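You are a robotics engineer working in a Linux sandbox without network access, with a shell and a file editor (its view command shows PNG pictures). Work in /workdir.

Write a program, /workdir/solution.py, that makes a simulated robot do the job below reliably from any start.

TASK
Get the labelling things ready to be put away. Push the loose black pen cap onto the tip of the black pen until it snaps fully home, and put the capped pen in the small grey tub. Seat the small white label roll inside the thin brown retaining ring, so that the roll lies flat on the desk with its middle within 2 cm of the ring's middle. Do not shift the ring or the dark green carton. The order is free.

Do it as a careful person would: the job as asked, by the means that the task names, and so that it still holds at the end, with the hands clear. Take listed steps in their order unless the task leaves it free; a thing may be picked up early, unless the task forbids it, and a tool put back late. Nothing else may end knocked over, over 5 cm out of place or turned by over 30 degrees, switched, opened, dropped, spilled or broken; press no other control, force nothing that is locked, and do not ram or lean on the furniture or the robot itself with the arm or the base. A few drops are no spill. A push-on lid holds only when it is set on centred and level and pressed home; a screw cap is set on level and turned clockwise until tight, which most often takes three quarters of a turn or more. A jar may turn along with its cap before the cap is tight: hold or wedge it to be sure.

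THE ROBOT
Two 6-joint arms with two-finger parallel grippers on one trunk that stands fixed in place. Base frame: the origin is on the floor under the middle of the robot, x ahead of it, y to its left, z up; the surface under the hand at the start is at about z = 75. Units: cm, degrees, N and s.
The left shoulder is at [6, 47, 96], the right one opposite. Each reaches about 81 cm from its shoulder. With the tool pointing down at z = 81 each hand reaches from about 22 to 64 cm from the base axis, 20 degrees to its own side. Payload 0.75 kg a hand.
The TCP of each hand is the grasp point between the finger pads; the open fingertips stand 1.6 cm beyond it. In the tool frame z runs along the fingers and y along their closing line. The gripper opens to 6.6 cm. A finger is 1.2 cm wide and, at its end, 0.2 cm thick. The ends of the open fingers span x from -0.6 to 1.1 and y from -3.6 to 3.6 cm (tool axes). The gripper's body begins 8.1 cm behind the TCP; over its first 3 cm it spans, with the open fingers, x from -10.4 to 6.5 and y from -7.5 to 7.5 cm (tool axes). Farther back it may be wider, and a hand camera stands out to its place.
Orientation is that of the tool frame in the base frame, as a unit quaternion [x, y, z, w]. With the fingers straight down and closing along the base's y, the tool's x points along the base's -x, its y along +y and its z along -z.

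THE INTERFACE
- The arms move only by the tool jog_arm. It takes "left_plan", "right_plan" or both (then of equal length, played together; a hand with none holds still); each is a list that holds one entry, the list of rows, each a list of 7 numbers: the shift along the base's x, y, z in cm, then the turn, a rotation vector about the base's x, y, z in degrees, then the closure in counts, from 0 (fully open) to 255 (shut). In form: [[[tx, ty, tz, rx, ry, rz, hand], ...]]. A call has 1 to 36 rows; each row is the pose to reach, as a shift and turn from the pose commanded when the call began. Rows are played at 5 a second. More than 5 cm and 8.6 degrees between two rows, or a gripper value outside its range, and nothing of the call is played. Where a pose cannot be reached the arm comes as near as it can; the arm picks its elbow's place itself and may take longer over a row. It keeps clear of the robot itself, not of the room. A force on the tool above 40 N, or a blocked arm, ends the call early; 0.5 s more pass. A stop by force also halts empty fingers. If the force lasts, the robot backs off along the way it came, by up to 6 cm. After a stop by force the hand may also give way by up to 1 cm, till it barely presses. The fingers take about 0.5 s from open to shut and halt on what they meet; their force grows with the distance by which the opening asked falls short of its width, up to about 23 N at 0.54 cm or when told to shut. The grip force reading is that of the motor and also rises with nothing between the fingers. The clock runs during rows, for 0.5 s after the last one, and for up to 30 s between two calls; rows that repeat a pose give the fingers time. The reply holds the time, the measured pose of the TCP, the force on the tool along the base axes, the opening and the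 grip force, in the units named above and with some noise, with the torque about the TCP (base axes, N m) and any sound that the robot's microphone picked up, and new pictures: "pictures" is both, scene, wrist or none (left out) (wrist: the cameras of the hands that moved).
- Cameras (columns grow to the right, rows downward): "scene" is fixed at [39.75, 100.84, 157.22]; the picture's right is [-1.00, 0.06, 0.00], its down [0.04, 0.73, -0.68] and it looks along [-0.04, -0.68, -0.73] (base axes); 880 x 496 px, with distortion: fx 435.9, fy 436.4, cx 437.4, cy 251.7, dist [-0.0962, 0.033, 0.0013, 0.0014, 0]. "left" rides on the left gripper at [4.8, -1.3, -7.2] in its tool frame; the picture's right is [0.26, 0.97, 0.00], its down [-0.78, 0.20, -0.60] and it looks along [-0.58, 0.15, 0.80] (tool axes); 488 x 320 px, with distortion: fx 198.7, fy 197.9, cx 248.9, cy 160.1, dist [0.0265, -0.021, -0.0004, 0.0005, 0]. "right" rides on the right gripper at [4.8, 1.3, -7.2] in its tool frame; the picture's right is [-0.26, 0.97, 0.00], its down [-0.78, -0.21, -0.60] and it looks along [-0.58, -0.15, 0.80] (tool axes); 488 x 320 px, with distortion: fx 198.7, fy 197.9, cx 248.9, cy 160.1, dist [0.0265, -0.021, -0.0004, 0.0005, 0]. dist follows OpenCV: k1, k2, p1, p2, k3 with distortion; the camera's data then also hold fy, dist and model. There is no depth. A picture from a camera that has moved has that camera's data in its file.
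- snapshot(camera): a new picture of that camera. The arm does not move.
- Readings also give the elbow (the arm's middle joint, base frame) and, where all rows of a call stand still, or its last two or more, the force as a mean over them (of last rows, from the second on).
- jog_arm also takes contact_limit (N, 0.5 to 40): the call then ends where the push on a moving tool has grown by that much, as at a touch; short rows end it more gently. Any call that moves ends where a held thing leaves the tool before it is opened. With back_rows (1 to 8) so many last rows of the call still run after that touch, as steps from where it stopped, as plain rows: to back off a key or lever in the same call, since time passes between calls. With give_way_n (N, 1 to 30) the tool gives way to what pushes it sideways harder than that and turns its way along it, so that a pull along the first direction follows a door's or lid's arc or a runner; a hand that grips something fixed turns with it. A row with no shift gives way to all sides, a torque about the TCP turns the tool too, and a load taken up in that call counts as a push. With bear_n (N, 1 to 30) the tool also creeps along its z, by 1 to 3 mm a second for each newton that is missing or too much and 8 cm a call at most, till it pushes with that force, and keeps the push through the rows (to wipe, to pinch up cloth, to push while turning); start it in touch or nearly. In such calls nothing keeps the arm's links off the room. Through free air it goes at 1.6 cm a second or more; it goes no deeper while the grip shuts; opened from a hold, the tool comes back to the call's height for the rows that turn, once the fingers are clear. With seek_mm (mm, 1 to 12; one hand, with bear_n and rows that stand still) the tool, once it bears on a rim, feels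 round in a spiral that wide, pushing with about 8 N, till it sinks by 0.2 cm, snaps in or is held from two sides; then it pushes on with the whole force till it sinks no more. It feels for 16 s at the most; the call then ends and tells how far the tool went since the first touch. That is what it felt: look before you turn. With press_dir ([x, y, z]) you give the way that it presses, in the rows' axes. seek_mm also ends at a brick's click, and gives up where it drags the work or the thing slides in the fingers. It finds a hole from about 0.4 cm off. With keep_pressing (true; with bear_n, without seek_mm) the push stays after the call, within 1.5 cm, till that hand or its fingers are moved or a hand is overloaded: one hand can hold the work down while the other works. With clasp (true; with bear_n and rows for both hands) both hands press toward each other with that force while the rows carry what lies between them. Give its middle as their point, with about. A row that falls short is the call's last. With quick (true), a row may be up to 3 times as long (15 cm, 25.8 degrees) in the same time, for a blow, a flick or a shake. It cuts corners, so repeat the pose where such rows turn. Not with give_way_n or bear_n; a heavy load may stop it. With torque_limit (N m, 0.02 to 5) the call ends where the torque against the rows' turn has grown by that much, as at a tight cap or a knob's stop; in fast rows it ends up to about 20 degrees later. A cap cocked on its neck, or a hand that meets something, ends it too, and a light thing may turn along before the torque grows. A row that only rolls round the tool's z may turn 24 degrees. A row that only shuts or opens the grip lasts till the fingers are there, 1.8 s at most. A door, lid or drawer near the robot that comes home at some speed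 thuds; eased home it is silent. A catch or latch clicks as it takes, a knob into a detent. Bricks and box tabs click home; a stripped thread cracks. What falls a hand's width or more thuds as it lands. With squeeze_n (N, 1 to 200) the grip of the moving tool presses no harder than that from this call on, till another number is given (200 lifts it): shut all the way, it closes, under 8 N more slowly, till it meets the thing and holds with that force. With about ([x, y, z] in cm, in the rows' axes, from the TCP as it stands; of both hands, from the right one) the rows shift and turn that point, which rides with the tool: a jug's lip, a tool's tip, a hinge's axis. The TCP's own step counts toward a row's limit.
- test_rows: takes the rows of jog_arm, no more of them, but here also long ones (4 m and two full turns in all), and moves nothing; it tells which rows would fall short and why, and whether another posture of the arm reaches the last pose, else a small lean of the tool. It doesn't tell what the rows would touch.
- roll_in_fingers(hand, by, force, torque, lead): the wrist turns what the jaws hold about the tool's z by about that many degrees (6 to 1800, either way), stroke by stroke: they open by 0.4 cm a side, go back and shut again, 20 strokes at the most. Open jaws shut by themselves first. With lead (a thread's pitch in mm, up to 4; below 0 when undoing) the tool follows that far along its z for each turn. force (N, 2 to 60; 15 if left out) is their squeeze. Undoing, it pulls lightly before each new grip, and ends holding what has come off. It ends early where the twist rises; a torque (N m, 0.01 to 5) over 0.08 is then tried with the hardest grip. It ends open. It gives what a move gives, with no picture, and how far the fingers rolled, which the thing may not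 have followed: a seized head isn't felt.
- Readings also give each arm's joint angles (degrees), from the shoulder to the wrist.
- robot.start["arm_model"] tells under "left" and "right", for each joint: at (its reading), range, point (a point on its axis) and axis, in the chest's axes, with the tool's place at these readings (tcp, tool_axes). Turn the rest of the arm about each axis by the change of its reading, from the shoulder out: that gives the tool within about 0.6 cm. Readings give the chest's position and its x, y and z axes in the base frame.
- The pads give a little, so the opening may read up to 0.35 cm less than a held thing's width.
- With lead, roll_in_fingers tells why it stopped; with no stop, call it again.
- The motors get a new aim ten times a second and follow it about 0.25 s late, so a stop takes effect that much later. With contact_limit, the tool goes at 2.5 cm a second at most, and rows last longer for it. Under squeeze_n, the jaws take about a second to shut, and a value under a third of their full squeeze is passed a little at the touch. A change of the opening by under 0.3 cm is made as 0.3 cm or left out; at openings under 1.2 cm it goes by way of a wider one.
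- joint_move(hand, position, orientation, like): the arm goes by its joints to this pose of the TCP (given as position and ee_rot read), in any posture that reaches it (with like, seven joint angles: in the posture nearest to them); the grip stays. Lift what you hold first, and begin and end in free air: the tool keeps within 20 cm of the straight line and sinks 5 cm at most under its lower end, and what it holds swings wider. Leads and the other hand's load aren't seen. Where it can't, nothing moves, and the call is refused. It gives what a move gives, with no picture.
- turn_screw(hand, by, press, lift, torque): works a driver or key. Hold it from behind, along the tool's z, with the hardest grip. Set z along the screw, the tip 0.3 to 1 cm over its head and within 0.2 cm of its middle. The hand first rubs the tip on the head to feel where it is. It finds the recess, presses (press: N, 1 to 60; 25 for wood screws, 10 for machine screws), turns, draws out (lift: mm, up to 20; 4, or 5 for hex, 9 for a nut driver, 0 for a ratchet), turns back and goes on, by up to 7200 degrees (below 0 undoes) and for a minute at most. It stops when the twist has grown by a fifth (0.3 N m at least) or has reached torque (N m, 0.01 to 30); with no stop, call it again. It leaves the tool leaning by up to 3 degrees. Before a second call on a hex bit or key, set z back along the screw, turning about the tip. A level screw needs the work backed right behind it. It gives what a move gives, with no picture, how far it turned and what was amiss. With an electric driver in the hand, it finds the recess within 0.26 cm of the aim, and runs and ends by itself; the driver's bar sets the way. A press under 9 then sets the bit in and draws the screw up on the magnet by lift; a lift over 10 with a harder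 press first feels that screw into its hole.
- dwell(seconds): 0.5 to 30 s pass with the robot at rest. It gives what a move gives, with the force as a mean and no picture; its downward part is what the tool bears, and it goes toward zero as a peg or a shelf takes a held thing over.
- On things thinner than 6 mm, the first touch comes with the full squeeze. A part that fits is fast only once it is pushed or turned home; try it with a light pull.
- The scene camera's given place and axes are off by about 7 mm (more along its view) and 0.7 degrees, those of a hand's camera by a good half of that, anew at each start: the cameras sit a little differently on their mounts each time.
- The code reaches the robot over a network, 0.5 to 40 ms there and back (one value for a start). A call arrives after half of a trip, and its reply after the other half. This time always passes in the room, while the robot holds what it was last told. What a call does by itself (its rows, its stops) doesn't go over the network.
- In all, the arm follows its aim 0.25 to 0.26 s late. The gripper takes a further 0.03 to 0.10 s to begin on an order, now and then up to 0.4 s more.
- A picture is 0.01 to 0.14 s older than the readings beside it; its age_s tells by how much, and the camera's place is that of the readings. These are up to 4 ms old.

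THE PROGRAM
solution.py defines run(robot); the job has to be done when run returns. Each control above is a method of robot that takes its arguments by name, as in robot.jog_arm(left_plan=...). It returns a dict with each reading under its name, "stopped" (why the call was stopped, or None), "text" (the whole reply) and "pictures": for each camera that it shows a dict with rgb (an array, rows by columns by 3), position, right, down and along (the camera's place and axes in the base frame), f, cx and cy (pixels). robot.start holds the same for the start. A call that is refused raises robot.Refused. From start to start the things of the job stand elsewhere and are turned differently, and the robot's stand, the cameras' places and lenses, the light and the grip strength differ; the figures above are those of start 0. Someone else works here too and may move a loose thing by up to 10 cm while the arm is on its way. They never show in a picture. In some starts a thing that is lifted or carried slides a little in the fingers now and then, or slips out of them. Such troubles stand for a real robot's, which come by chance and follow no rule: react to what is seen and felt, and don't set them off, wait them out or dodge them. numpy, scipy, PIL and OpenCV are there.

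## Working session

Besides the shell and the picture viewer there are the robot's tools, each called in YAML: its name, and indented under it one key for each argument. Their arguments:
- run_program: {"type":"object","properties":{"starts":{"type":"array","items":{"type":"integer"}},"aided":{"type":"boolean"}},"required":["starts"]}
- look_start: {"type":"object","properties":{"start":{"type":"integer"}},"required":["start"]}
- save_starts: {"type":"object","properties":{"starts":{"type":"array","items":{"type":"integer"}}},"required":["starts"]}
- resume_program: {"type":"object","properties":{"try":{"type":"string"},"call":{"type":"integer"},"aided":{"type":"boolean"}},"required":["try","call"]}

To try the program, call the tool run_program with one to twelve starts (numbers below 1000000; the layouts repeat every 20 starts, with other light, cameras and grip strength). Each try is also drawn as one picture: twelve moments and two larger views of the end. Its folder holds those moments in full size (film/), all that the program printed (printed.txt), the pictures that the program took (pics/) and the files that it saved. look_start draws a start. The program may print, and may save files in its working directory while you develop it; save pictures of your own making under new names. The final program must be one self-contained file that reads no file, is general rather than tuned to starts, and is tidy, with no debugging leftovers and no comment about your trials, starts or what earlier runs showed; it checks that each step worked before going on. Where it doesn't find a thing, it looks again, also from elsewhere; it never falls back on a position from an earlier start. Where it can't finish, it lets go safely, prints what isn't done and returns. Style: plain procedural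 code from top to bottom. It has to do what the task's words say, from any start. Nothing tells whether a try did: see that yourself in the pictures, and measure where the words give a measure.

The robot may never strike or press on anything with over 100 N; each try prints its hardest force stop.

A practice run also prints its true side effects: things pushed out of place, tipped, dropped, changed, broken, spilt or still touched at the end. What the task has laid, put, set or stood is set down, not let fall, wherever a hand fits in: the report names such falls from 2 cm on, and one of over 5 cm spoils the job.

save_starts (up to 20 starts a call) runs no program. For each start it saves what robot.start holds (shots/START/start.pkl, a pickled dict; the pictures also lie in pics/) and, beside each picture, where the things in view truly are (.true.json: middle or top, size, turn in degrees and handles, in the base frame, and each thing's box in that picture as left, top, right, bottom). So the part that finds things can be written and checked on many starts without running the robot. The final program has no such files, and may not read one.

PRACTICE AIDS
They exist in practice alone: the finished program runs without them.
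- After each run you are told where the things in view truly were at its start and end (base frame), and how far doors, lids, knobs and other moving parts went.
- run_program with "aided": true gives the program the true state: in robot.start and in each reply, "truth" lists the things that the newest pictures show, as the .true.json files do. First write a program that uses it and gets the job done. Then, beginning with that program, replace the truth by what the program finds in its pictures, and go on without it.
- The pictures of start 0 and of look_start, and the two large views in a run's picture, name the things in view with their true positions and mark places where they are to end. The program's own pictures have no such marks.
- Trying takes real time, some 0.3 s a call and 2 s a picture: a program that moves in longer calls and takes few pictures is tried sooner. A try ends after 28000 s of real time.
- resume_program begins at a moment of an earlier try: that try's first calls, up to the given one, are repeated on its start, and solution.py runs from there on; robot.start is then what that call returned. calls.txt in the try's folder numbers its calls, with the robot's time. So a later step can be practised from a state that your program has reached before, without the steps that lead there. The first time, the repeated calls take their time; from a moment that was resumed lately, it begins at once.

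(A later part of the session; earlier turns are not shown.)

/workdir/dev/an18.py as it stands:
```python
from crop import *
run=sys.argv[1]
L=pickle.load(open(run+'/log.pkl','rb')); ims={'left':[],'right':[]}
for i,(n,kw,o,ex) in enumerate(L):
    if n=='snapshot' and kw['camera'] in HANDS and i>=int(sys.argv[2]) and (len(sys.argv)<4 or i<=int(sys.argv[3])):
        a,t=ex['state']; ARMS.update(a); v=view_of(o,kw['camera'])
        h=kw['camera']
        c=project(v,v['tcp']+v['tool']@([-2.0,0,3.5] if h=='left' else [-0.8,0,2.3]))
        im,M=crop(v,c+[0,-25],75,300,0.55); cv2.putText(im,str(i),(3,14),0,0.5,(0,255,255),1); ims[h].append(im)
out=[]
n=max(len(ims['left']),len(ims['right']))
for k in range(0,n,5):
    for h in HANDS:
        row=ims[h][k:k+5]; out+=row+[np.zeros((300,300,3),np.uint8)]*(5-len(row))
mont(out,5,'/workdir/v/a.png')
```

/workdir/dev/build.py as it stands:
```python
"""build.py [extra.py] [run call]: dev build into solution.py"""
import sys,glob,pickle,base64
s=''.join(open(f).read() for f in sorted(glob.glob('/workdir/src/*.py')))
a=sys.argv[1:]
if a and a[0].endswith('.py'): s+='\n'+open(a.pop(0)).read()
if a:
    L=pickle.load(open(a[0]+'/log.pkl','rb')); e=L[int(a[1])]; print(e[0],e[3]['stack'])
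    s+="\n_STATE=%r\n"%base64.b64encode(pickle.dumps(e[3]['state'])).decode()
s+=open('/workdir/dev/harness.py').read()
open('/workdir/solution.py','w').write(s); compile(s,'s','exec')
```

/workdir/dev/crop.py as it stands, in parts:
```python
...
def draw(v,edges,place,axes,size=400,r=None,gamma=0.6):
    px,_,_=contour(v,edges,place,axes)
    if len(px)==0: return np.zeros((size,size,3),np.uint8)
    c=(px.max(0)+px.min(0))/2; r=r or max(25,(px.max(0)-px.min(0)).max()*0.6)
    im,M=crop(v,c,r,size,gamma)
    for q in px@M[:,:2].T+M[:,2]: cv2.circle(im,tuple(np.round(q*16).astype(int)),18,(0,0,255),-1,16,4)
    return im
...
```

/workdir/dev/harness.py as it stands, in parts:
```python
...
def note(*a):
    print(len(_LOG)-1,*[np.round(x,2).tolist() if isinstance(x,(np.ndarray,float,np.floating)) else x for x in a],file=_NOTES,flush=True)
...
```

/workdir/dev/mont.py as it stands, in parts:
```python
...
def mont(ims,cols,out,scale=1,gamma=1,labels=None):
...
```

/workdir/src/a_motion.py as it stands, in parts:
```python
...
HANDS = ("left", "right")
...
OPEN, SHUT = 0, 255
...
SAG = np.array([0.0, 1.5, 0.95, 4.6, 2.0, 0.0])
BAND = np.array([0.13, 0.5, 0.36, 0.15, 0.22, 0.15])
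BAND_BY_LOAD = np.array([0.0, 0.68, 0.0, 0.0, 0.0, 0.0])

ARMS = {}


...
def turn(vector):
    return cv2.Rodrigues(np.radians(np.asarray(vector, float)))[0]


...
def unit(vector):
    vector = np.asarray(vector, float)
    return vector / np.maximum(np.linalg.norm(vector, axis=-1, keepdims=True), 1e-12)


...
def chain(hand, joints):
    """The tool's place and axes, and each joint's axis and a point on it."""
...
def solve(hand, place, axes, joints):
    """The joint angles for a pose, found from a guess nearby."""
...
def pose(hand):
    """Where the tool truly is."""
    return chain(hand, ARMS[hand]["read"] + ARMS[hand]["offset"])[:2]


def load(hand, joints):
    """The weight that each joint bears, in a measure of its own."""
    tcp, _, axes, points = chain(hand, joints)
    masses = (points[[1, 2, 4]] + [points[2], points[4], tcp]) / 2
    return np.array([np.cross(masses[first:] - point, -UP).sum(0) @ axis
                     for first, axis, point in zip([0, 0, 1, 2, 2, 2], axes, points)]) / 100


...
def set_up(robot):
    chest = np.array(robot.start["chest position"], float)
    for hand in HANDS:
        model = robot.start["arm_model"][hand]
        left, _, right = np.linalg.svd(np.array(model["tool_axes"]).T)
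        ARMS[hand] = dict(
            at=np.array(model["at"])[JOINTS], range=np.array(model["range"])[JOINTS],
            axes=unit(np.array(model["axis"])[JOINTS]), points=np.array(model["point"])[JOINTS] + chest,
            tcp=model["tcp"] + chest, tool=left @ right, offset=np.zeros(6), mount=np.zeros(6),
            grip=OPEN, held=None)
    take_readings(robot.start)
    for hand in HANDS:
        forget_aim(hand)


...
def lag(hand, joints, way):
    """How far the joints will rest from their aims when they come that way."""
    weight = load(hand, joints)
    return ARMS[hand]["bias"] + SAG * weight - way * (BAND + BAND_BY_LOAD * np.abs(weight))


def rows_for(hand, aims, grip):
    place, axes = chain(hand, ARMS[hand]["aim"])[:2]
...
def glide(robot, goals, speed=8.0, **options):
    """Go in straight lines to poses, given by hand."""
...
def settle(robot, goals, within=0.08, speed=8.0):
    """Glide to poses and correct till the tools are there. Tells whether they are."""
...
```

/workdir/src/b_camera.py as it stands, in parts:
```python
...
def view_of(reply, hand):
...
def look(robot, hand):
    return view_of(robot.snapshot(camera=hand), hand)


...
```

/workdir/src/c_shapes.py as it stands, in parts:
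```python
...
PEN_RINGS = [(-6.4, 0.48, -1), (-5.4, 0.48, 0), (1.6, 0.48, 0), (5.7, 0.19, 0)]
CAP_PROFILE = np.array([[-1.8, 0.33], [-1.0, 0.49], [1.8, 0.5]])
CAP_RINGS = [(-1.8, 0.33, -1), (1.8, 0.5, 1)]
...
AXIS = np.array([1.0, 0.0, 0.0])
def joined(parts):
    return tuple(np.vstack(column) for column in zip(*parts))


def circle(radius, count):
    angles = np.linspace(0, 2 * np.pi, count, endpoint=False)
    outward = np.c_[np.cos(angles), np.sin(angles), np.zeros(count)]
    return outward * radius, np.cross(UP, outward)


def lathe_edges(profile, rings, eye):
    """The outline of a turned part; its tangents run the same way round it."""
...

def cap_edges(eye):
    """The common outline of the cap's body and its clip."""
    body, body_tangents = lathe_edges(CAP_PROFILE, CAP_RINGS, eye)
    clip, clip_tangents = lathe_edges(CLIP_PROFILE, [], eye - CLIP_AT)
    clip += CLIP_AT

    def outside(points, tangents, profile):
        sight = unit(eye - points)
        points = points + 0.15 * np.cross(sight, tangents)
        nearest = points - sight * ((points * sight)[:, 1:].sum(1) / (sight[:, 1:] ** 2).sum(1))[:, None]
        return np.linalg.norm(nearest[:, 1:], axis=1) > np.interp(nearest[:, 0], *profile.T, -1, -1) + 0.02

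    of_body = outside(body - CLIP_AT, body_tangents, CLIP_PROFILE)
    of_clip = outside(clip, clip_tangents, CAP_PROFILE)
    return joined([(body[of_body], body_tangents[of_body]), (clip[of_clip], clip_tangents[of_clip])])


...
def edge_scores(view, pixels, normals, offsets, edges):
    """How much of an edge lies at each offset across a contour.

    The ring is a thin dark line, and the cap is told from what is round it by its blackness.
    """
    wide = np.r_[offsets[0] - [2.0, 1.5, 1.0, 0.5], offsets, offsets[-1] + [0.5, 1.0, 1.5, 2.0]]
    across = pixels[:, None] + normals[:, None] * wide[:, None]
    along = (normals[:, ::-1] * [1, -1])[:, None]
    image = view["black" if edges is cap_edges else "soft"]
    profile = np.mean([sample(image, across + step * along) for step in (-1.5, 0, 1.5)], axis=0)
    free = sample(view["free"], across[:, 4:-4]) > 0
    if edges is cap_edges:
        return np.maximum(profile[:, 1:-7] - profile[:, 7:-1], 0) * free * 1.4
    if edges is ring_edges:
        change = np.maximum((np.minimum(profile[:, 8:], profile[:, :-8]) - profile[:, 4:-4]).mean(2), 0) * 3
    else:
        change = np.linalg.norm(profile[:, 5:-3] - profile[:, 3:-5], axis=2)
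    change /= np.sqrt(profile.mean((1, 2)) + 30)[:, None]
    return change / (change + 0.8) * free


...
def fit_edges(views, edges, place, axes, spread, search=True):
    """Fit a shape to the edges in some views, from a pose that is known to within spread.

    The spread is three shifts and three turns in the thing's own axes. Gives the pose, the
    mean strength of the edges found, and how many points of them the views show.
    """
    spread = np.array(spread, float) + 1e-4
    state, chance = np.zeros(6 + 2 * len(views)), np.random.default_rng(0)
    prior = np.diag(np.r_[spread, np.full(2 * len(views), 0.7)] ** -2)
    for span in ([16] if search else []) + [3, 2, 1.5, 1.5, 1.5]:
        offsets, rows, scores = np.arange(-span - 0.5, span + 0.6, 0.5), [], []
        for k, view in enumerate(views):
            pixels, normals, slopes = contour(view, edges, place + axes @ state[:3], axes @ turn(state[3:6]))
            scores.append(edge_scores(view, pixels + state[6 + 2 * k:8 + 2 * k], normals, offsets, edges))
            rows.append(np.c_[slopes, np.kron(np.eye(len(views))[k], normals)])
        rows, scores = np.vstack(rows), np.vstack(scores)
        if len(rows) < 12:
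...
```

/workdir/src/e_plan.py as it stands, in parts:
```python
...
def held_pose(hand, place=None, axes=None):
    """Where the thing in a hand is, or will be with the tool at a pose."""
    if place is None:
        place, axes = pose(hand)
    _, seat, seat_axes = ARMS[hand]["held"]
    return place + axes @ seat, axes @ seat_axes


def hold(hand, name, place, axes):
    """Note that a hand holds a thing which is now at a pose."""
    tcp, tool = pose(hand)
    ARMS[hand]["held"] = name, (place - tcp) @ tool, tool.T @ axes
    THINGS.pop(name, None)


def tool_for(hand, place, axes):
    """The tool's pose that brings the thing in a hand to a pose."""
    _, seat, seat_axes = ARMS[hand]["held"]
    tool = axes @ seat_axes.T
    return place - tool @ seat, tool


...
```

View /workdir/v/a.png

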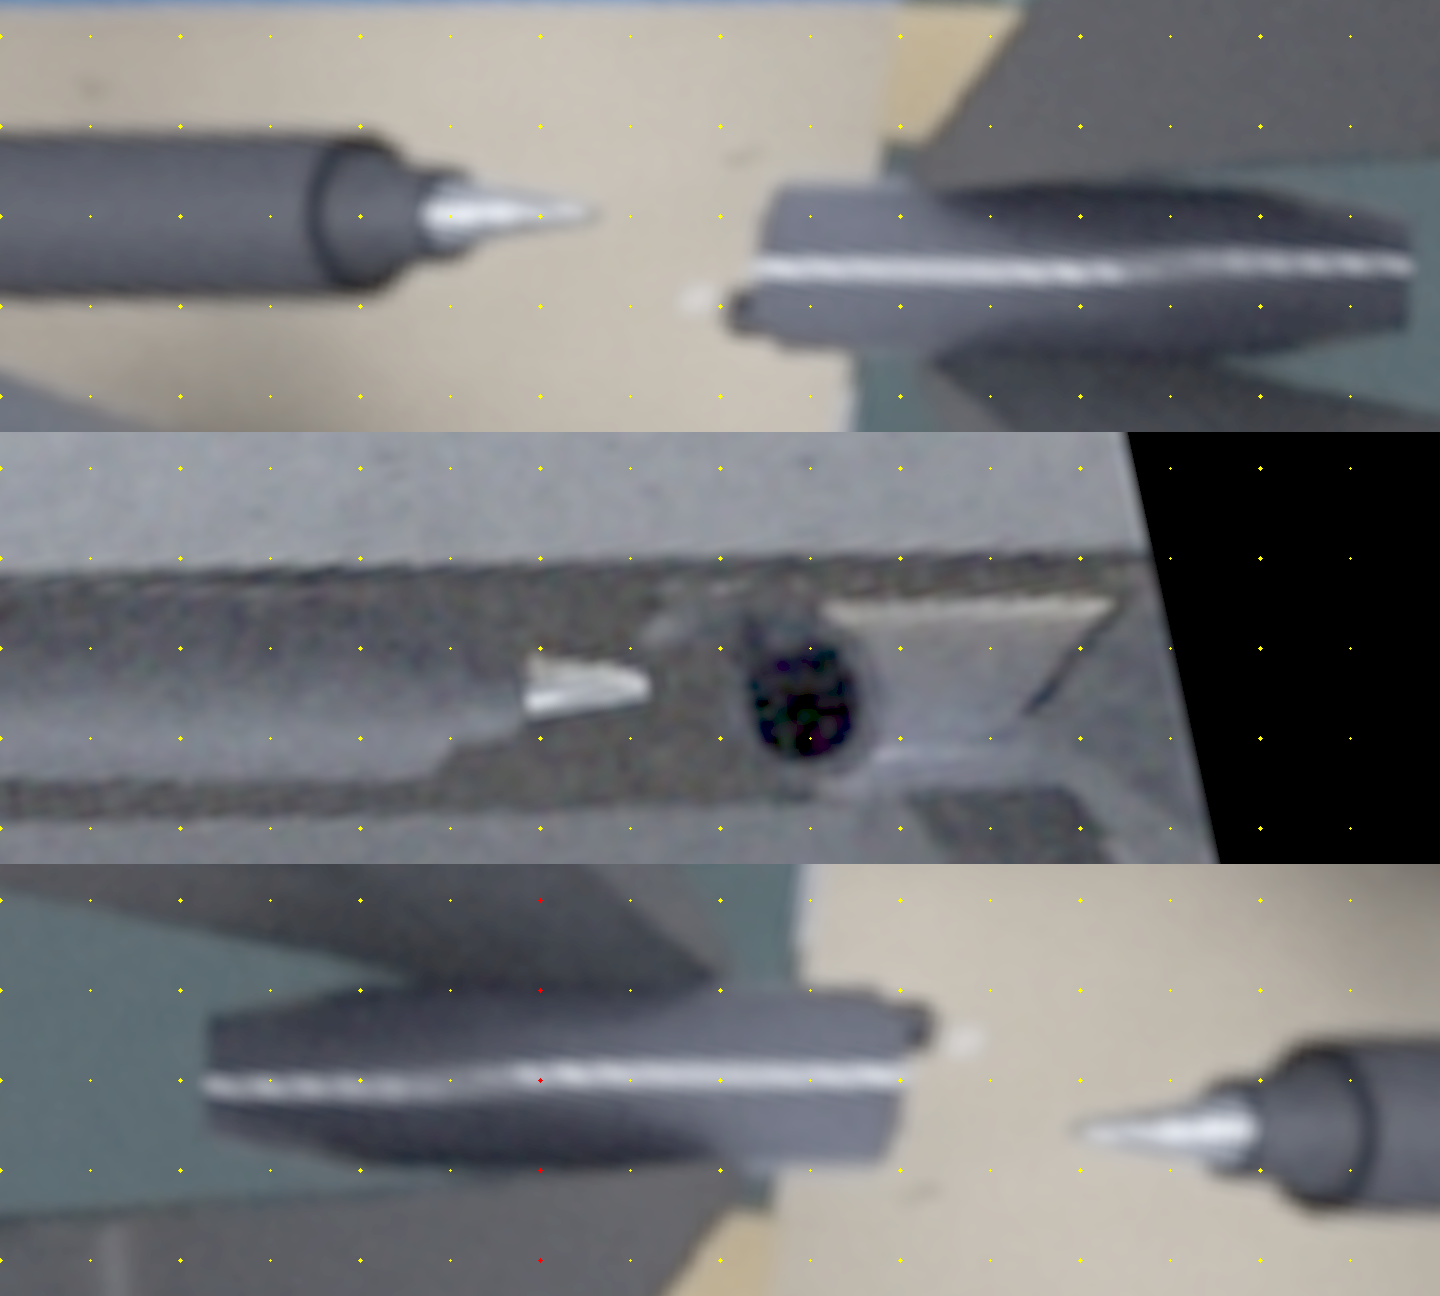

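```bash
cd /workdir && python3 - <<'EOF'
s=open('src/c_shapes.py').read()
s=s.replace('''CAP_PROFILE = ''','''NOSE_PROFILE = np.array([[1.0, 0.46], [5.1, 0.45], [5.15, 0.33], [5.65, 0.22], [5.7, 0.17], [6.4, 0.04]])
NOSE_RINGS = [(5.1, 0.45, 0), (5.65, 0.22, 0), (1.6, 0.47, 0)]
TIP, SHOULDER, MOUTH, BORE = 6.4, 5.1, 1.8, 0.35
CAP_PROFILE = ''',1)
s=s.replace('''def cap_edges(eye):''','''def nose_edges(eye):
    """The front of the pen from close by; its point counts twice."""
    return joined([lathe_edges(NOSE_PROFILE, NOSE_RINGS, eye), lathe_edges(NOSE_PROFILE[-2:], [], eye)])


def mouth_edges(eye):
    points, tangents = (np.roll(part, 1, axis=1) for part in circle(BORE, 24))
    return points + MOUTH * AXIS, tangents


def cap_edges(eye):''',1)
s=s.replace('''    if edges is ring_edges:
        change''','''    if edges is mouth_edges:
        light = np.log(profile.mean(2) + 4)
        return np.clip(light[:, 1:-7] - light[:, 7:-1], 0, 1.2) * free * 0.8
    if edges is ring_edges:
        change''',1)
s=s.replace("np.full(2 * len(views), 0.7)]","np.full(2 * len(views), 0.7 if len(views) > 1 else 0.01)]")
open('src/c_shapes.py','w').write(s)
EOF
cat > src/h_join.py <<'EOF'


# ------------------------------------------------------------------- joining

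def gauge(robot):
    """Measure the pen and the cap in their hands with both cameras. Tells whether all was seen.

    Each view gives a plane that holds a rod's axis, so errors of the cameras' places shift both rods alike.
    """
    views = {hand: look(robot, hand) for hand in HANDS}
    return gauge_views(views)


def gauge_views(views, out=None):
    seen = True
    for hand, other in (HANDS, HANDS[::-1]):
        name = ARMS[hand]["held"][0]
        place, axes = held_pose(hand)
        own_edges, own_spread, edges, spread = GAUGES[name]
        own = fit_edges([views[hand]], own_edges, place, axes, own_spread)
        across = fit_edges([views[other]], edges, *own[:2], spread)
        if out is not None: out += [(views[hand], own_edges, *own[:2]), (views[other], edges, *across[:2])]
        normals = [unit(np.cross(fit[0] - views[by]["eye"], fit[1][:, 0])) for by, fit in ((hand, own), (other, across))]
        axis = unit(np.cross(*normals))
        axis *= np.sign(axis @ axes[:, 0])
        place = np.linalg.solve([*normals, axis], [normals[0] @ own[0], normals[1] @ across[0], axis @ own[0]])
        note("gauge", name, own[2], own[3], across[2], across[3], "moved", (place - held_pose(hand)[0]) @ axes, np.degrees(axis @ axes)[1:])
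        hold(hand, name, place, turn(np.degrees(np.cross(own[1][:, 0], axis))) @ own[1])
        seen &= min(own[2], across[2]) > 0.4
    return seen


GAUGES = {"pen": (nose_edges, [0.15, 0.05, 0.03, 0, 0.3, 0.7], nose_edges, [0.3, 0.3, 0.3, 0, 2, 2]),
          "cap": (cap_edges, [0.15, 0.08, 0.08, 20, 1.5, 1.5], mouth_edges, [0.3, 0.3, 0.3, 0, 0.3, 0.3])}


def misfit():
    """Where the cap's mouth is in the pen's frame, and the angle between their axes."""
    (pen, pen_axes), (cap, cap_axes) = held_pose("left"), held_pose("right")
    mouth = (cap + MOUTH * cap_axes[:, 0] - pen) @ pen_axes
    return mouth, np.degrees(np.arcsin(np.linalg.norm(np.cross(pen_axes[:, 0], cap_axes[:, 0]))))


def cap_at(depth):
    """The right tool's pose that has the cap on the pen's axis, with its mouth at a place along the pen."""
    (pen, pen_axes), cap_axes = held_pose("left"), held_pose("right")[1]
    axes = turn(np.degrees(np.cross(cap_axes[:, 0], -pen_axes[:, 0]))) @ cap_axes
    return tool_for("right", pen + (depth + MOUTH) * pen_axes[:, 0], axes)
EOF
cat > dev/an22.py <<'EOF'
from crop import *
run=sys.argv[1]
L=pickle.load(open(run+'/log.pkl','rb')); ims=[]
for i in map(int,sys.argv[2:]):
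    ARMS.update(L[i][3]['state'][0])
    views={L[k][1]['camera']:view_of(L[k][2],L[k][1]['camera']) for k in (i-1,i)}
    for rep in range(2):
        out=[]; note(gauge_views(views,out),*misfit())
    ims+=[draw(v,e,p,a,400,None,0.55) for v,e,p,a in out]
mont(ims,4,'/workdir/v/a.png')
EOF
cd dev; python3 an22.py ../runs/012_start5 74 83
```

```text
gauge pen 0.46 77 0.62 61 moved [0.15, 0.03, 0.19] [0.28, 0.32]
gauge cap 1.01 27 0.0 0 moved [-0.02, 0.04, -0.02] [0.7, 0.05]
False [9.24, 0.03, -0.39] 0.74
gauge pen 0.45 89 0.7 60 moved [0.21, -0.01, 0.07] [0.06, -1.2]
gauge cap 0.97 28 0.0 0 moved [0.01, 0.01, -0.0] [0.31, -0.07]
False [9.04, 0.04, -0.28] 1.23
gauge pen 0.44 76 0.69 93 moved [0.14, 0.02, 0.26] [-0.16, -0.34]
gauge cap 1.01 28 0.85 24 moved [-0.02, -0.16, 0.3] [0.82, -0.06]
True [7.21, -0.33, -0.22] 0.47
gauge pen 0.44 89 0.7 93 moved [0.19, -0.02, 0.01] [0.37, -0.22]
gauge cap 0.77 31 0.91 24 moved [-0.09, -0.03, 0.01] [1.16, 0.04]
True [7.1, -0.36, -0.21] 2.01
```

View /workdir/v/a.png

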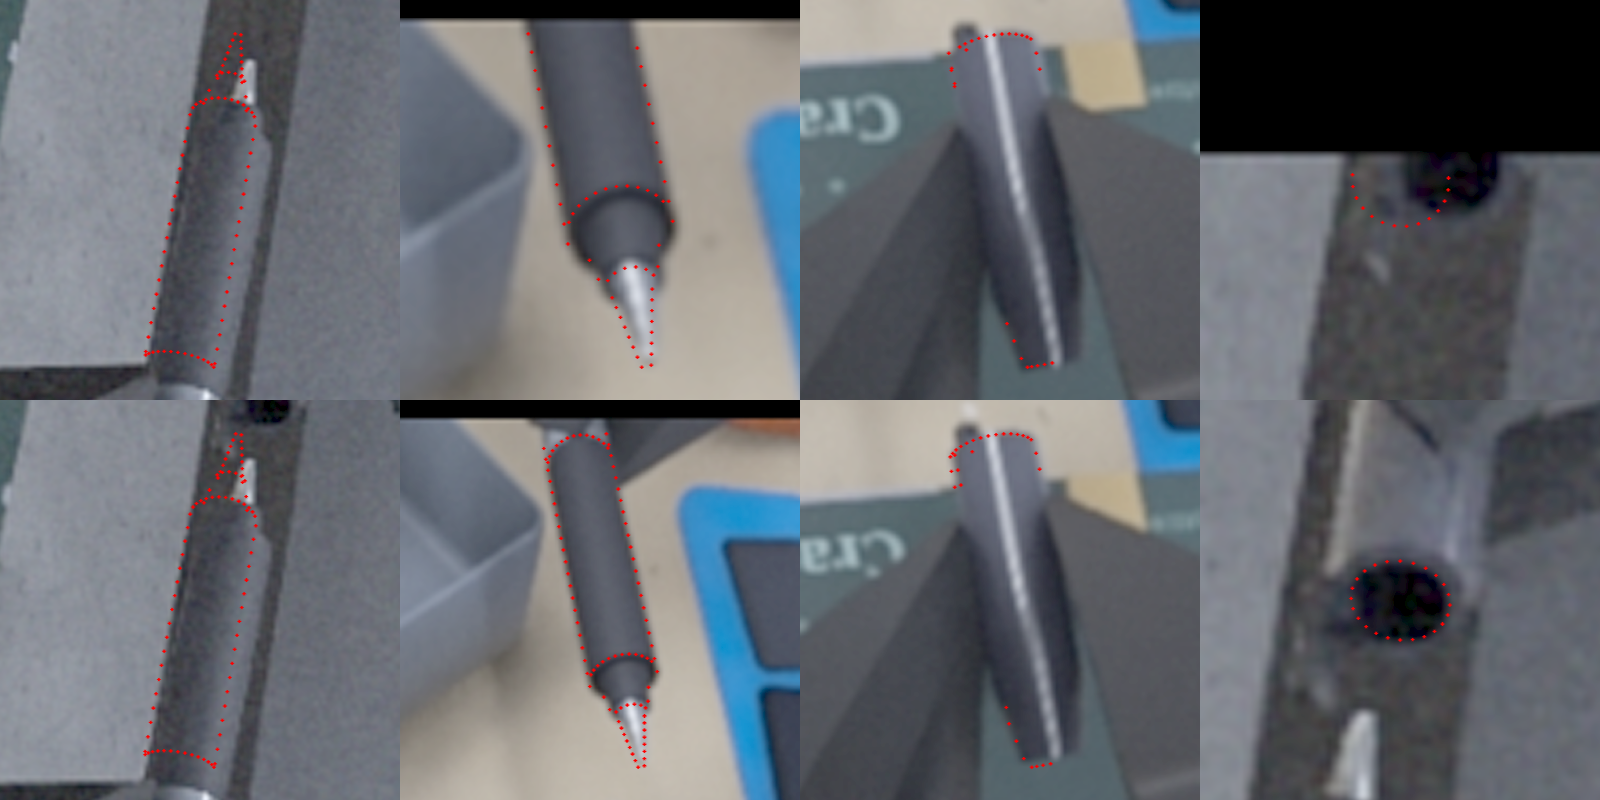

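```bash
cd /workdir && python3 - <<'EOF'
s=open('src/c_shapes.py').read()
a=s.index('def nose_edges'); b=s.index('def mouth_edges')
s=s[:a]+'''def front_edges(eye):
    """The front half of the pen from close by."""
    return lathe_edges(NOSE_PROFILE, NOSE_RINGS, eye)


def nose_edges(eye):
    """The pen's nose alone; its metal point counts twice."""
    points, tangents = front_edges(eye)
    return joined([(points[points[:, 0] > least], tangents[points[:, 0] > least]) for least in (4.6, 5.6)])


def shell_edges(eye):
    """The cap without its clip."""
    return lathe_edges(CAP_PROFILE, CAP_RINGS, eye)


'''+s[b:]
s=s.replace("body, body_tangents = lathe_edges(CAP_PROFILE, CAP_RINGS, eye)","body, body_tangents = shell_edges(eye)")
open('src/c_shapes.py','w').write(s)
s=open('src/h_join.py').read()
a=s.index('GAUGES ='); b=s.index('def misfit')
s=s[:a]+'''GAUGES = {"pen": (nose_edges, [0.2, 0.02, 0.02, 0, 0.1, 1.0], front_edges, [0.3, 0.3, 0.3, 0, 2, 2]),
          "cap": (shell_edges, [0.2, 0.08, 0.02, 0, 0.1, 1.5], mouth_edges, [0.3, 0.3, 0.3, 0, 0.1, 0.1])}


def centre_in_fingers(hand):
    """The shut fingers have laid a rod in the plane between them."""
    name, seat, axes = ARMS[hand]["held"]
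    along = unit(axes[:, 0] * [1, 0, 1])
    across = np.array([0.0, -1.0, 0.0])
    ARMS[hand]["held"] = name, seat * [1, 0, 1], np.c_[along, across, np.cross(along, across)]


'''+s[b:]
open('src/h_join.py','w').write(s)
s=open('dev/an22.py').read()
s=s.replace("    views={","    for h in HANDS: print(ARMS[h]['held'][1],ARMS[h]['held'][2][:,0]); centre_in_fingers(h)\n    views={")
open('dev/an22.py','w').write(s)
EOF
cd dev; python3 an22.py ../runs/012_start5 74 83
```

```text
[-0.63 -0.05  0.84] [ 0.72 -0.    0.7 ]
[-0.13  0.05  1.16] [0.69 0.   0.72]
gauge pen 0.55 51 0.75 53 moved [0.22, 0.03, 0.26] [-1.5, -0.02]
gauge cap 0.53 27 0.0 0 moved [0.0, 0.01, 0.0] [0.1, 0.0]
False [9.15, 0.32, -0.41] 1.55
gauge pen 0.53 51 0.75 53 moved [-0.05, 0.0, 0.02] [0.04, -0.33]
gauge cap 0.53 27 0.0 0 moved [-0.0, 0.0, 0.0] [0.04, 0.0]
False [9.2, 0.3, -0.38] 1.39
[-0.63 -0.05  0.84] [ 0.72 -0.    0.7 ]
[-0.13  0.05  1.16] [0.69 0.   0.72]
gauge pen 0.49 51 0.73 85 moved [0.29, 0.03, 0.27] [-1.64, 0.08]
gauge cap 0.64 27 0.78 24 moved [0.01, -0.06, 0.32] [-0.09, 0.0]
True [7.04, -0.1, -0.27] 1.65
gauge pen 0.54 51 0.73 85 moved [-0.12, 0.0, 0.0] [0.02, -0.03]
gauge cap 0.59 27 0.91 24 moved [-0.13, -0.01, 0.02] [0.43, -0.0]
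True [7.28, -0.12, -0.27] 1.46
```

View /workdir/v/a.png

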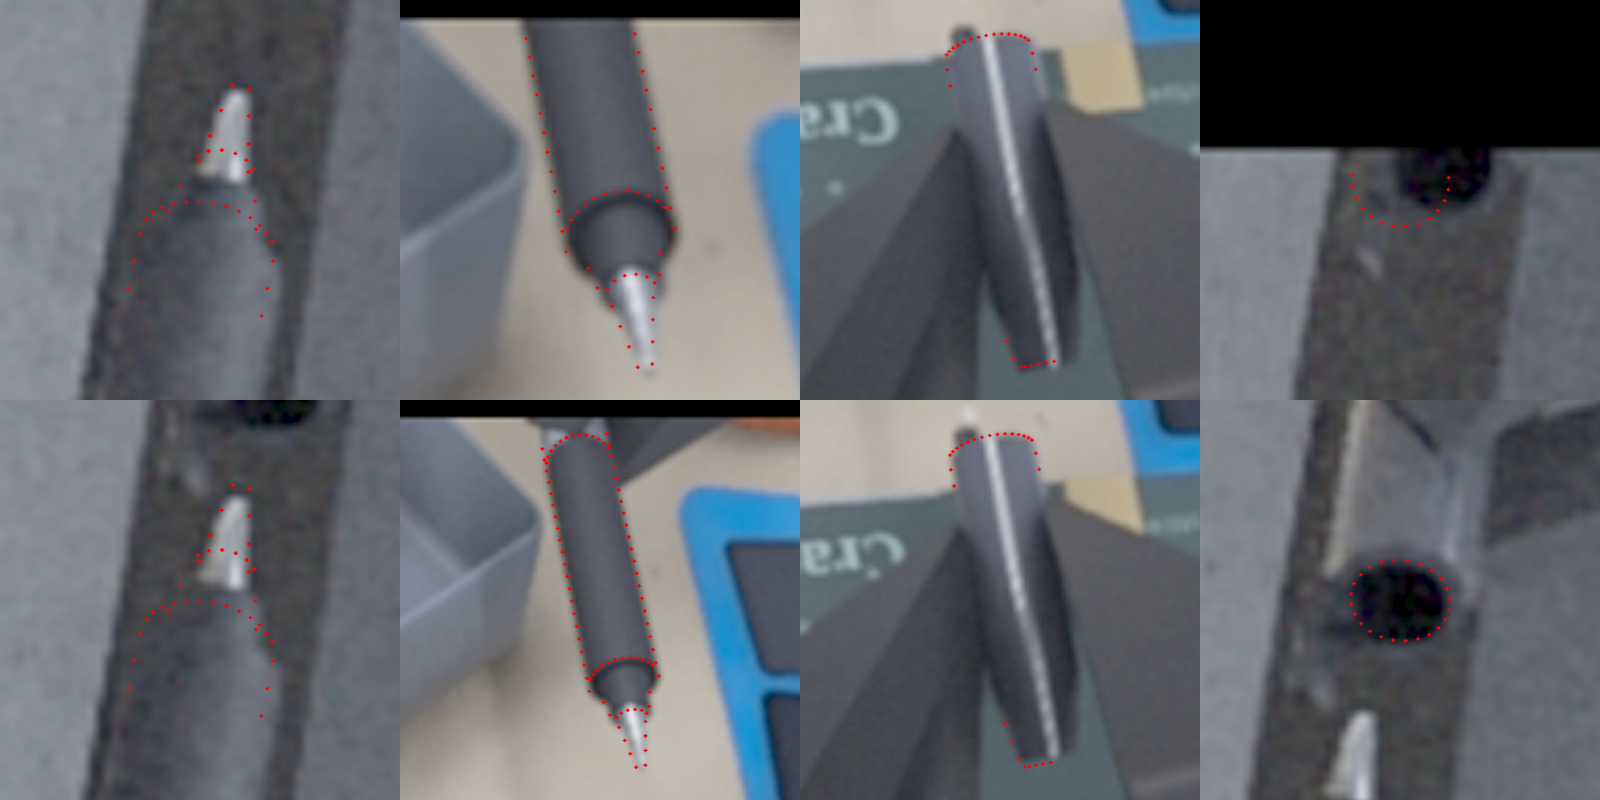

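```bash
cd /workdir && python3 - <<'EOF'
s=open('src/a_motion.py').read()
s=s.replace('''BAND_BY_LOAD = np.array([0.0, 0.68, 0.0, 0.0, 0.0, 0.0])
''','''BAND_BY_LOAD = np.array([0.0, 0.68, 0.0, 0.0, 0.0, 0.0])
# N cm of torque for each degree that a joint is held from its aim.
STIFFNESS = np.array([280.0, 280.0, 280.0, 120.0, 150.0, 150.0])
''')
s=s.replace('''    weight = load(hand, joints)
    return ARMS[hand]["bias"] + SAG * weight - way * (BAND + BAND_BY_LOAD * np.abs(weight))
''','''    weight = load(hand, joints)
    tcp, _, axes, points = chain(hand, joints)
    give = np.cross(axes, tcp - points) @ ARMS[hand].get("push", np.zeros(3)) / STIFFNESS
    return ARMS[hand]["bias"] + SAG * weight - give - way * (BAND + BAND_BY_LOAD * np.abs(weight))
''')
s=s.replace("grip=OPEN, held=None)","grip=OPEN, held=None, push=np.zeros(3))")
open('src/a_motion.py','w').write(s)
s=open('src/h_join.py').read()
a=s.index('def gauge_views'); b=s.index('GAUGES =')
s=s[:a]+'''def gauge_views(views, out=None):
    seen = True
    for hand, other in (HANDS, HANDS[::-1]):
        name, (place, axes) = ARMS[hand]["held"][0], held_pose(hand)
        own_edges, own_spread, edges, spread = GAUGES[name]
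        fits = {hand: fit_edges([views[hand]], own_edges, place, axes, own_spread)}
        fits[other] = fit_edges([views[other]], edges, *fits[hand][:2], spread)
        if out is not None: out += [(views[hand], own_edges, *fits[hand][:2]), (views[other], edges, *fits[other][:2])]
        end = SHOULDER if name == "pen" else MOUTH
        sights = {by: fit[0] + end * fit[1][:, 0] - views[by]["eye"] for by, fit in fits.items()}
        normals = {by: unit(np.cross(sights[by], fit[1][:, 0])) for by, fit in fits.items()}
        axis = unit(np.cross(*normals.values()))
        axis *= np.sign(axis @ axes[:, 0])
        reach = (views["left"]["eye"] - views["right"]["eye"]) @ normals["left"] / (sights["right"] @ normals["left"])
        place = views["right"]["eye"] + reach * sights["right"] - end * axis
        note("gauge", name, *[x for fit in fits.values() for x in fit[2:]], "moved", (place - held_pose(hand)[0]) @ axes, np.degrees(axis @ axes)[1:])
        hold(hand, name, place, turn(np.degrees(np.cross(axes[:, 0], axis))) @ axes)
        seen &= min(fit[2] for fit in fits.values()) > 0.4
    return seen


'''+s[b:]
open('src/h_join.py','w').write(s)
EOF
cat > dev/t4.py <<'EOF'
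def tr(robot):
    look(robot,'left'); v=robot.snapshot(camera='right')
    return [(x['centre'],x['yaw'],x['tilt']) for x in v['truth'] if x['name'] in('gel pen','pen cap')]
def run(robot):
    for h in HANDS: centre_in_fingers(h)
    for _ in range(3):
        note(gauge(robot),*misfit())
        settle(robot,{'right':cap_at(6.9)},0.04); note(*misfit())
    l0=pose('left'); axis=held_pose('left')[1][:,0]; r0=cap_at(6.9); force=0
    for step in range(32):
        depth=misfit()[0][0]; c=(6.9-depth+0.16)/2
        for h,s in (('left',1),('right',-1)): ARMS[h]['push']=axis*s*force
        goals={'left':(l0[0]+axis*c,l0[1]),'right':(r0[0]-axis*c,r0[1])}
        r=glide(robot,goals,2)
        m,a=misfit()
        note('F',force,m,a,'L',pose('left')[0]-goals['left'][0],'R',pose('right')[0]-goals['right'][0],r['left_wrist_force'],r['right_wrist_force'],ARMS['left']['gap'],ARMS['right']['gap'])
        if step%2: note(tr(robot))
        if r['stopped']: break
        force=max(0,force+(2 if depth-m[0]<0.08 else -2 if depth-m[0]>0.25 else 0))
        if force>30: break
EOF
python3 dev/build.py dev/t4.py runs/012_start5 83
```

```text
snapshot ['look']
```

resume_program:
  try: "012_start5"
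  call: 83
  aided: true

```text
start 5: the program ran to its end; ended at 157 s after 70 calls; force stops 1, the hardest at 40 N; side effects: pen is still touched; pen/cap is still touched; picture: runs/015_start5/film.png
truly, at the start (base frame, cm): gel pen middle [52.0, 4.2, 85.8], turned -90.0 degrees; desk waste tub middle [40.2, 20.3, 78.0], turned 127.0 degrees; small label roll middle [48.3, -15.9, 76.8], turned -111.0 degrees; bare desk strip top [42.7, 13.0, 75.0], turned -90.0 degrees; pen cap middle [47.7, -3.5, 85.7], turned 0.0 degrees; brown rubber band middle [36.4, -14.5, 75.1], turned -89.0 degrees; sealed cragfil carton middle [48.0, 0.0, 80.1], turned -90.0 degrees; tester switch middle [64.4, -24.6, 78.9], turned to -12.0 degrees (shut -12.0, open 12.0); bare phone screen middle [66.2, 13.5, 75.4], turned -93.0 degrees; silicone work mat middle [67.5, 13.0, 75.1], turned -89.0 degrees; protective film middle [66.9, 22.4, 75.6], its own corners [[58.4, 25.4, 75.6], [58.9, 18.5, 75.6], [74.6, 19.6, 75.6], [74.1, 26.5, 75.6]], 100% lying open; filmed phone screen middle [66.5, 22.5, 75.4], turned -86.0 degrees; test key middle [69.8, -24.6, 78.8], slid to -0.0 (shut 0.0, open 0.2); contact bar middle [74.2, -6.9, 85.2], turned to 110.0 degrees (shut 0.0, open 110.0); lot h pouch middle [67.1, 3.2, 75.6]; screen tester middle [71.0, -19.0, 77.4], turned -90.0 degrees
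truly, at the end (base frame, cm): gel pen middle [44.4, 8.6, 94.1], turned 177.0 degrees; desk waste tub middle [40.2, 20.3, 78.0], turned 127.0 degrees; small label roll middle [48.3, -15.9, 76.8], turned -111.0 degrees; bare desk strip top [42.7, 13.0, 75.0], turned -90.0 degrees; pen cap middle [44.2, 1.9, 94.0], turned -1.0 degrees; sealed cragfil carton middle [48.0, 0.0, 80.1], turned -90.0 degrees; brown rubber band middle [36.4, -14.5, 75.1], turned -89.0 degrees; bare phone screen middle [66.2, 13.5, 75.4], turned -93.0 degrees; lot h pouch middle [67.1, 3.2, 75.6]; silicone work mat middle [67.5, 13.0, 75.1], turned -89.0 degrees; protective film middle [66.9, 22.4, 75.6], its own corners [[58.4, 25.4, 75.6], [58.9, 18.5, 75.6], [74.6, 19.6, 75.6], [74.1, 26.5, 75.6]], 100% lying open; filmed phone screen middle [66.5, 22.5, 75.4], turned -86.0 degrees; contact bar middle [74.2, -6.9, 85.2], turned to 110.0 degrees (shut 0.0, open 110.0); tester switch middle [64.4, -24.6, 78.9], turned to -12.0 degrees (shut -12.0, open 12.0); screen tester middle [71.0, -19.0, 77.4], turned -90.0 degrees; test key middle [69.8, -24.6, 78.8], slid to -0.0 (shut 0.0, open 0.2)
truly, parts that move: tester switch turns from -12 (shut) to 12 (open) degrees: -12 at the start, -12 to -12 on the way, -12 at the end; test key slides from 0 (shut) to 2 (open) mm: -0 at the start, -0 to -0 on the way, -0 at the end; contact bar turns from 0 (shut) to 110 (open) degrees: 110 at the start, 110 to 110 on the way, 110 at the end
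```

```bash
cd /workdir && cat runs/015_start5/notes.txt | cut -c1-250; cd dev; python3 an18.py ../runs/015_start5 40
```

```text
2 gauge pen 0.49 51 0.73 85 moved [-0.12, 0.05, 0.29] [-1.31, 0.01]
2 gauge cap 0.57 27 0.87 24 moved [-0.09, -0.06, 0.25] [-0.17, 0.0]
2 True [7.54, -0.08, -0.3] 1.4
10 [6.81, -0.11, 0.13] 0.3
12 gauge pen 0.48 51 0.75 86 moved [0.0, -0.0, -0.0] [-0.18, -0.08]
12 gauge cap 0.64 27 0.73 24 moved [0.0, 0.01, 0.02] [0.37, -0.0]
12 True [6.8, -0.11, 0.12] 0.8
20 [6.81, -0.12, 0.19] 0.22
22 gauge pen 0.49 51 0.75 86 moved [0.03, -0.0, 0.01] [-0.19, 0.1]
22 gauge cap 0.61 27 0.75 24 moved [-0.01, -0.0, -0.01] [0.06, -0.0]
22 True [6.79, -0.09, 0.17] 0.38
30 [7.01, 0.04, -0.08] 0.32
31 F 0 [6.76, -0.14, 0.07] 0.49 L [-0.03, -0.03, -0.0] R [-0.07, 0.05, 0.13] [-17.6, 10.6, 0.9] [-6.6, -6.5, 4.3] 0.87 0.95
32 F 0 [6.51, -0.07, -0.13] 0.24 L [-0.02, -0.06, 0.05] R [-0.17, 0.03, 0.01] [-23.4, 12.9, 1.9] [-11.8, -12.4, 1.0] 0.87 0.95
34 [([44.4, 9.3, 93.9], 174.0, 88), ([44.2, 1.3, 94.0], -1.0, 89)]
35 F 0 [6.16, 0.11, -0.09] 0.37 L [-0.05, -0.03, 0.06] R [-0.06, 0.15, -0.09] [-19.1, 10.0, 2.2] [-13.2, -11.1, 1.8] 0.87 0.95
36 F 0 [5.96, 0.2, 0.08] 0.32 L [-0.01, -0.04, 0.1] R [0.18, -0.0, -0.0] [-13.4, 9.7, 2.6] [-9.0, -9.2, 2.1] 0.87 0.95
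38 [([44.4, 9.0, 94.0], 173.0, 88), ([44.5, 1.6, 94.1], -1.0, 89)]
39 F 0 [5.87, 0.05, 0.24] 0.21 L [-0.07, 0.07, -0.07] R [0.13, 0.0, 0.05] [-24.7, 12.8, 0.5] [7.8, 6.1, -5.4] 0.87 0.95
40 F 0 [5.75, -0.17, 0.01] 0.3 L [0.03, 0.01, -0.14] R [-0.05, -0.02, 0.0] [-2.3, 1.3, -5.7] [8.3, 8.7, -4.3] 0.87 0.95
42 [([44.5, 8.9, 93.7], 174.0, 88), ([44.3, 1.6, 94.0], -1.0, 89)]
43 F 0 [5.55, 0.0, -0.2] 0.68 L [0.15, 0.01, 0.02] R [0.01, 0.05, -0.13] [-21.0, 11.1, 1.3] [-12.9, -13.6, 2.4] 0.87 0.95
44 F 0 [5.24, 0.08, -0.09] 0.22 L [0.01, -0.08, 0.0] R [-0.03, 0.07, -0.1] [27.2, -11.7, -3.9] [14.4, 14.2, -3.6] 0.87 0.95
46 [([44.4, 8.7, 93.8], 173.0, 88), ([44.3, 1.9, 93.9], -1.0, 89)]
47 F 0 [5.22, 0.06, -0.08] 0.2 L [0.0, 0.03, -0.02] R [-0.02, -0.11, -0.08] [27.6, -10.6, -4.6] [-10.0, -12.5, 0.3] 0.87 0.95
48 F 2 [5.18, 0.04, -0.06] 0.16 L [0.01, 0.05, 0.08] R [0.01, -0.07, 0.01] [9.7, 1.2, -6.2] [-12.5, -15.2, 2.0] 0.87 0.95
50 [([44.4, 8.7, 94.0], 174.0, 88), ([44.4, 1.9, 94.0], -1.0, 89)]
51 F 4 [5.2, 0.06, -0.04] 0.65 L [0.08, 0.1, 0.09] R [0.1, -0.08, 0.04] [-24.0, 18.9, 1.9] [-7.9, -14.7, 2.0] 0.87 0.95
52 REPLY jog_arm glide/follow None ['heard: snap']
52 F 6 [5.09, 0.04, -0.04] 0.68 L [0.1, 0.08, 0.13] R [0.11, 0.03, 0.09] [-17.3, 18.4, 2.1] [-7.4, -16.0, 2.0] 0.87 0.95
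54 [([44.5, 8.7, 94.0], 173.0, 88), ([44.5, 2.0, 94.1], -1.0, 89)]
55 F 6 [5.11, 0.05, -0.03] 0.71 L [-0.04, 0.09, 0.05] R [-0.05, -0.09, -0.02] [-25.9, 21.7, 1.0] [-13.0, -20.0, 0.9] 0.87 0.95
56 F 8 [5.07, -0.01, -0.01] 0.42 L [0.12, 0.09, -0.1] R [0.13, -0.04, -0.07] [12.8, 9.6, 6.0] [-4.7, -17.5, 3.1] 0.87 0.95
58 [([44.5, 8.6, 93.8], 172.0, 88), ([44.5, 2.0, 93.9], -1.0, 88)]
59 F 10 [5.1, 0.02, -0.01] 0.38 L [0.07, 0.09, 0.06] R [0.08, -0.11, 0.03] [10.4, 9.9, -5.4] [14.7, 3.9, -3.5] 0.87 0.95
60 F 12 [5.11, 0.01, -0.0] 0.12 L [0.05, 0.06, 0.1] R [0.07, -0.11, 0.08] [-16.4, 26.6, 2.6] [-6.8, -20.4, 2.9] 0.87 0.95
62 [([44.5, 8.6, 94.0], 173.0, 88), ([44.4, 2.0, 94.1], 0.0, 89)]
63 F 14 [5.04, 0.03, -0.0] 0.15 L [0.08, -0.02, 0.02] R [0.09, -0.11, 0.0] [-21.7, 30.4, 2.0] [-14.2, -31.0, 1.5] 0.87 0.95
64 F 16 [5.01, 0.05, 0.01] 0.33 L [0.06, 0.0, -0.03] R [0.11, -0.12, -0.04] [31.5, 8.9, -3.7] [-14.8, -35.9, 1.8] 0.87 0.95
66 [([44.5, 8.6, 93.8], 173.0, 88), ([44.5, 1.9, 94.0], 0.0, 88)]
67 F 18 [4.92, 0.08, 0.08] 0.28 L [0.06, 0.05, 0.1] R [0.18, -0.03, 0.07] [2.6, 23.2, -7.8] [0.8, -22.2, 6.5] 0.87 0.95
68 REPLY jog_arm glide/follow stopped in row 1 (left hand): the force on the tool passed its limit at 40 N (the readings are from after the stop); the commanded pose is now the measured one ['stops so far: 1, the hardest at 40 N', 'stopped in row 1 (
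68 F 18 [4.66, 0.05, -0.09] 0.28 L [-0.05, 0.01, 0.15] R [-0.12, 0.11, 0.03] [7.6, -2.4, 0.5] [-0.5, -0.4, 0.9] 0.87 0.92
70 [([44.4, 8.6, 94.1], 177.0, 89), ([44.2, 1.9, 94.0], -1.0, 89)]
70 cpu 1.3
```

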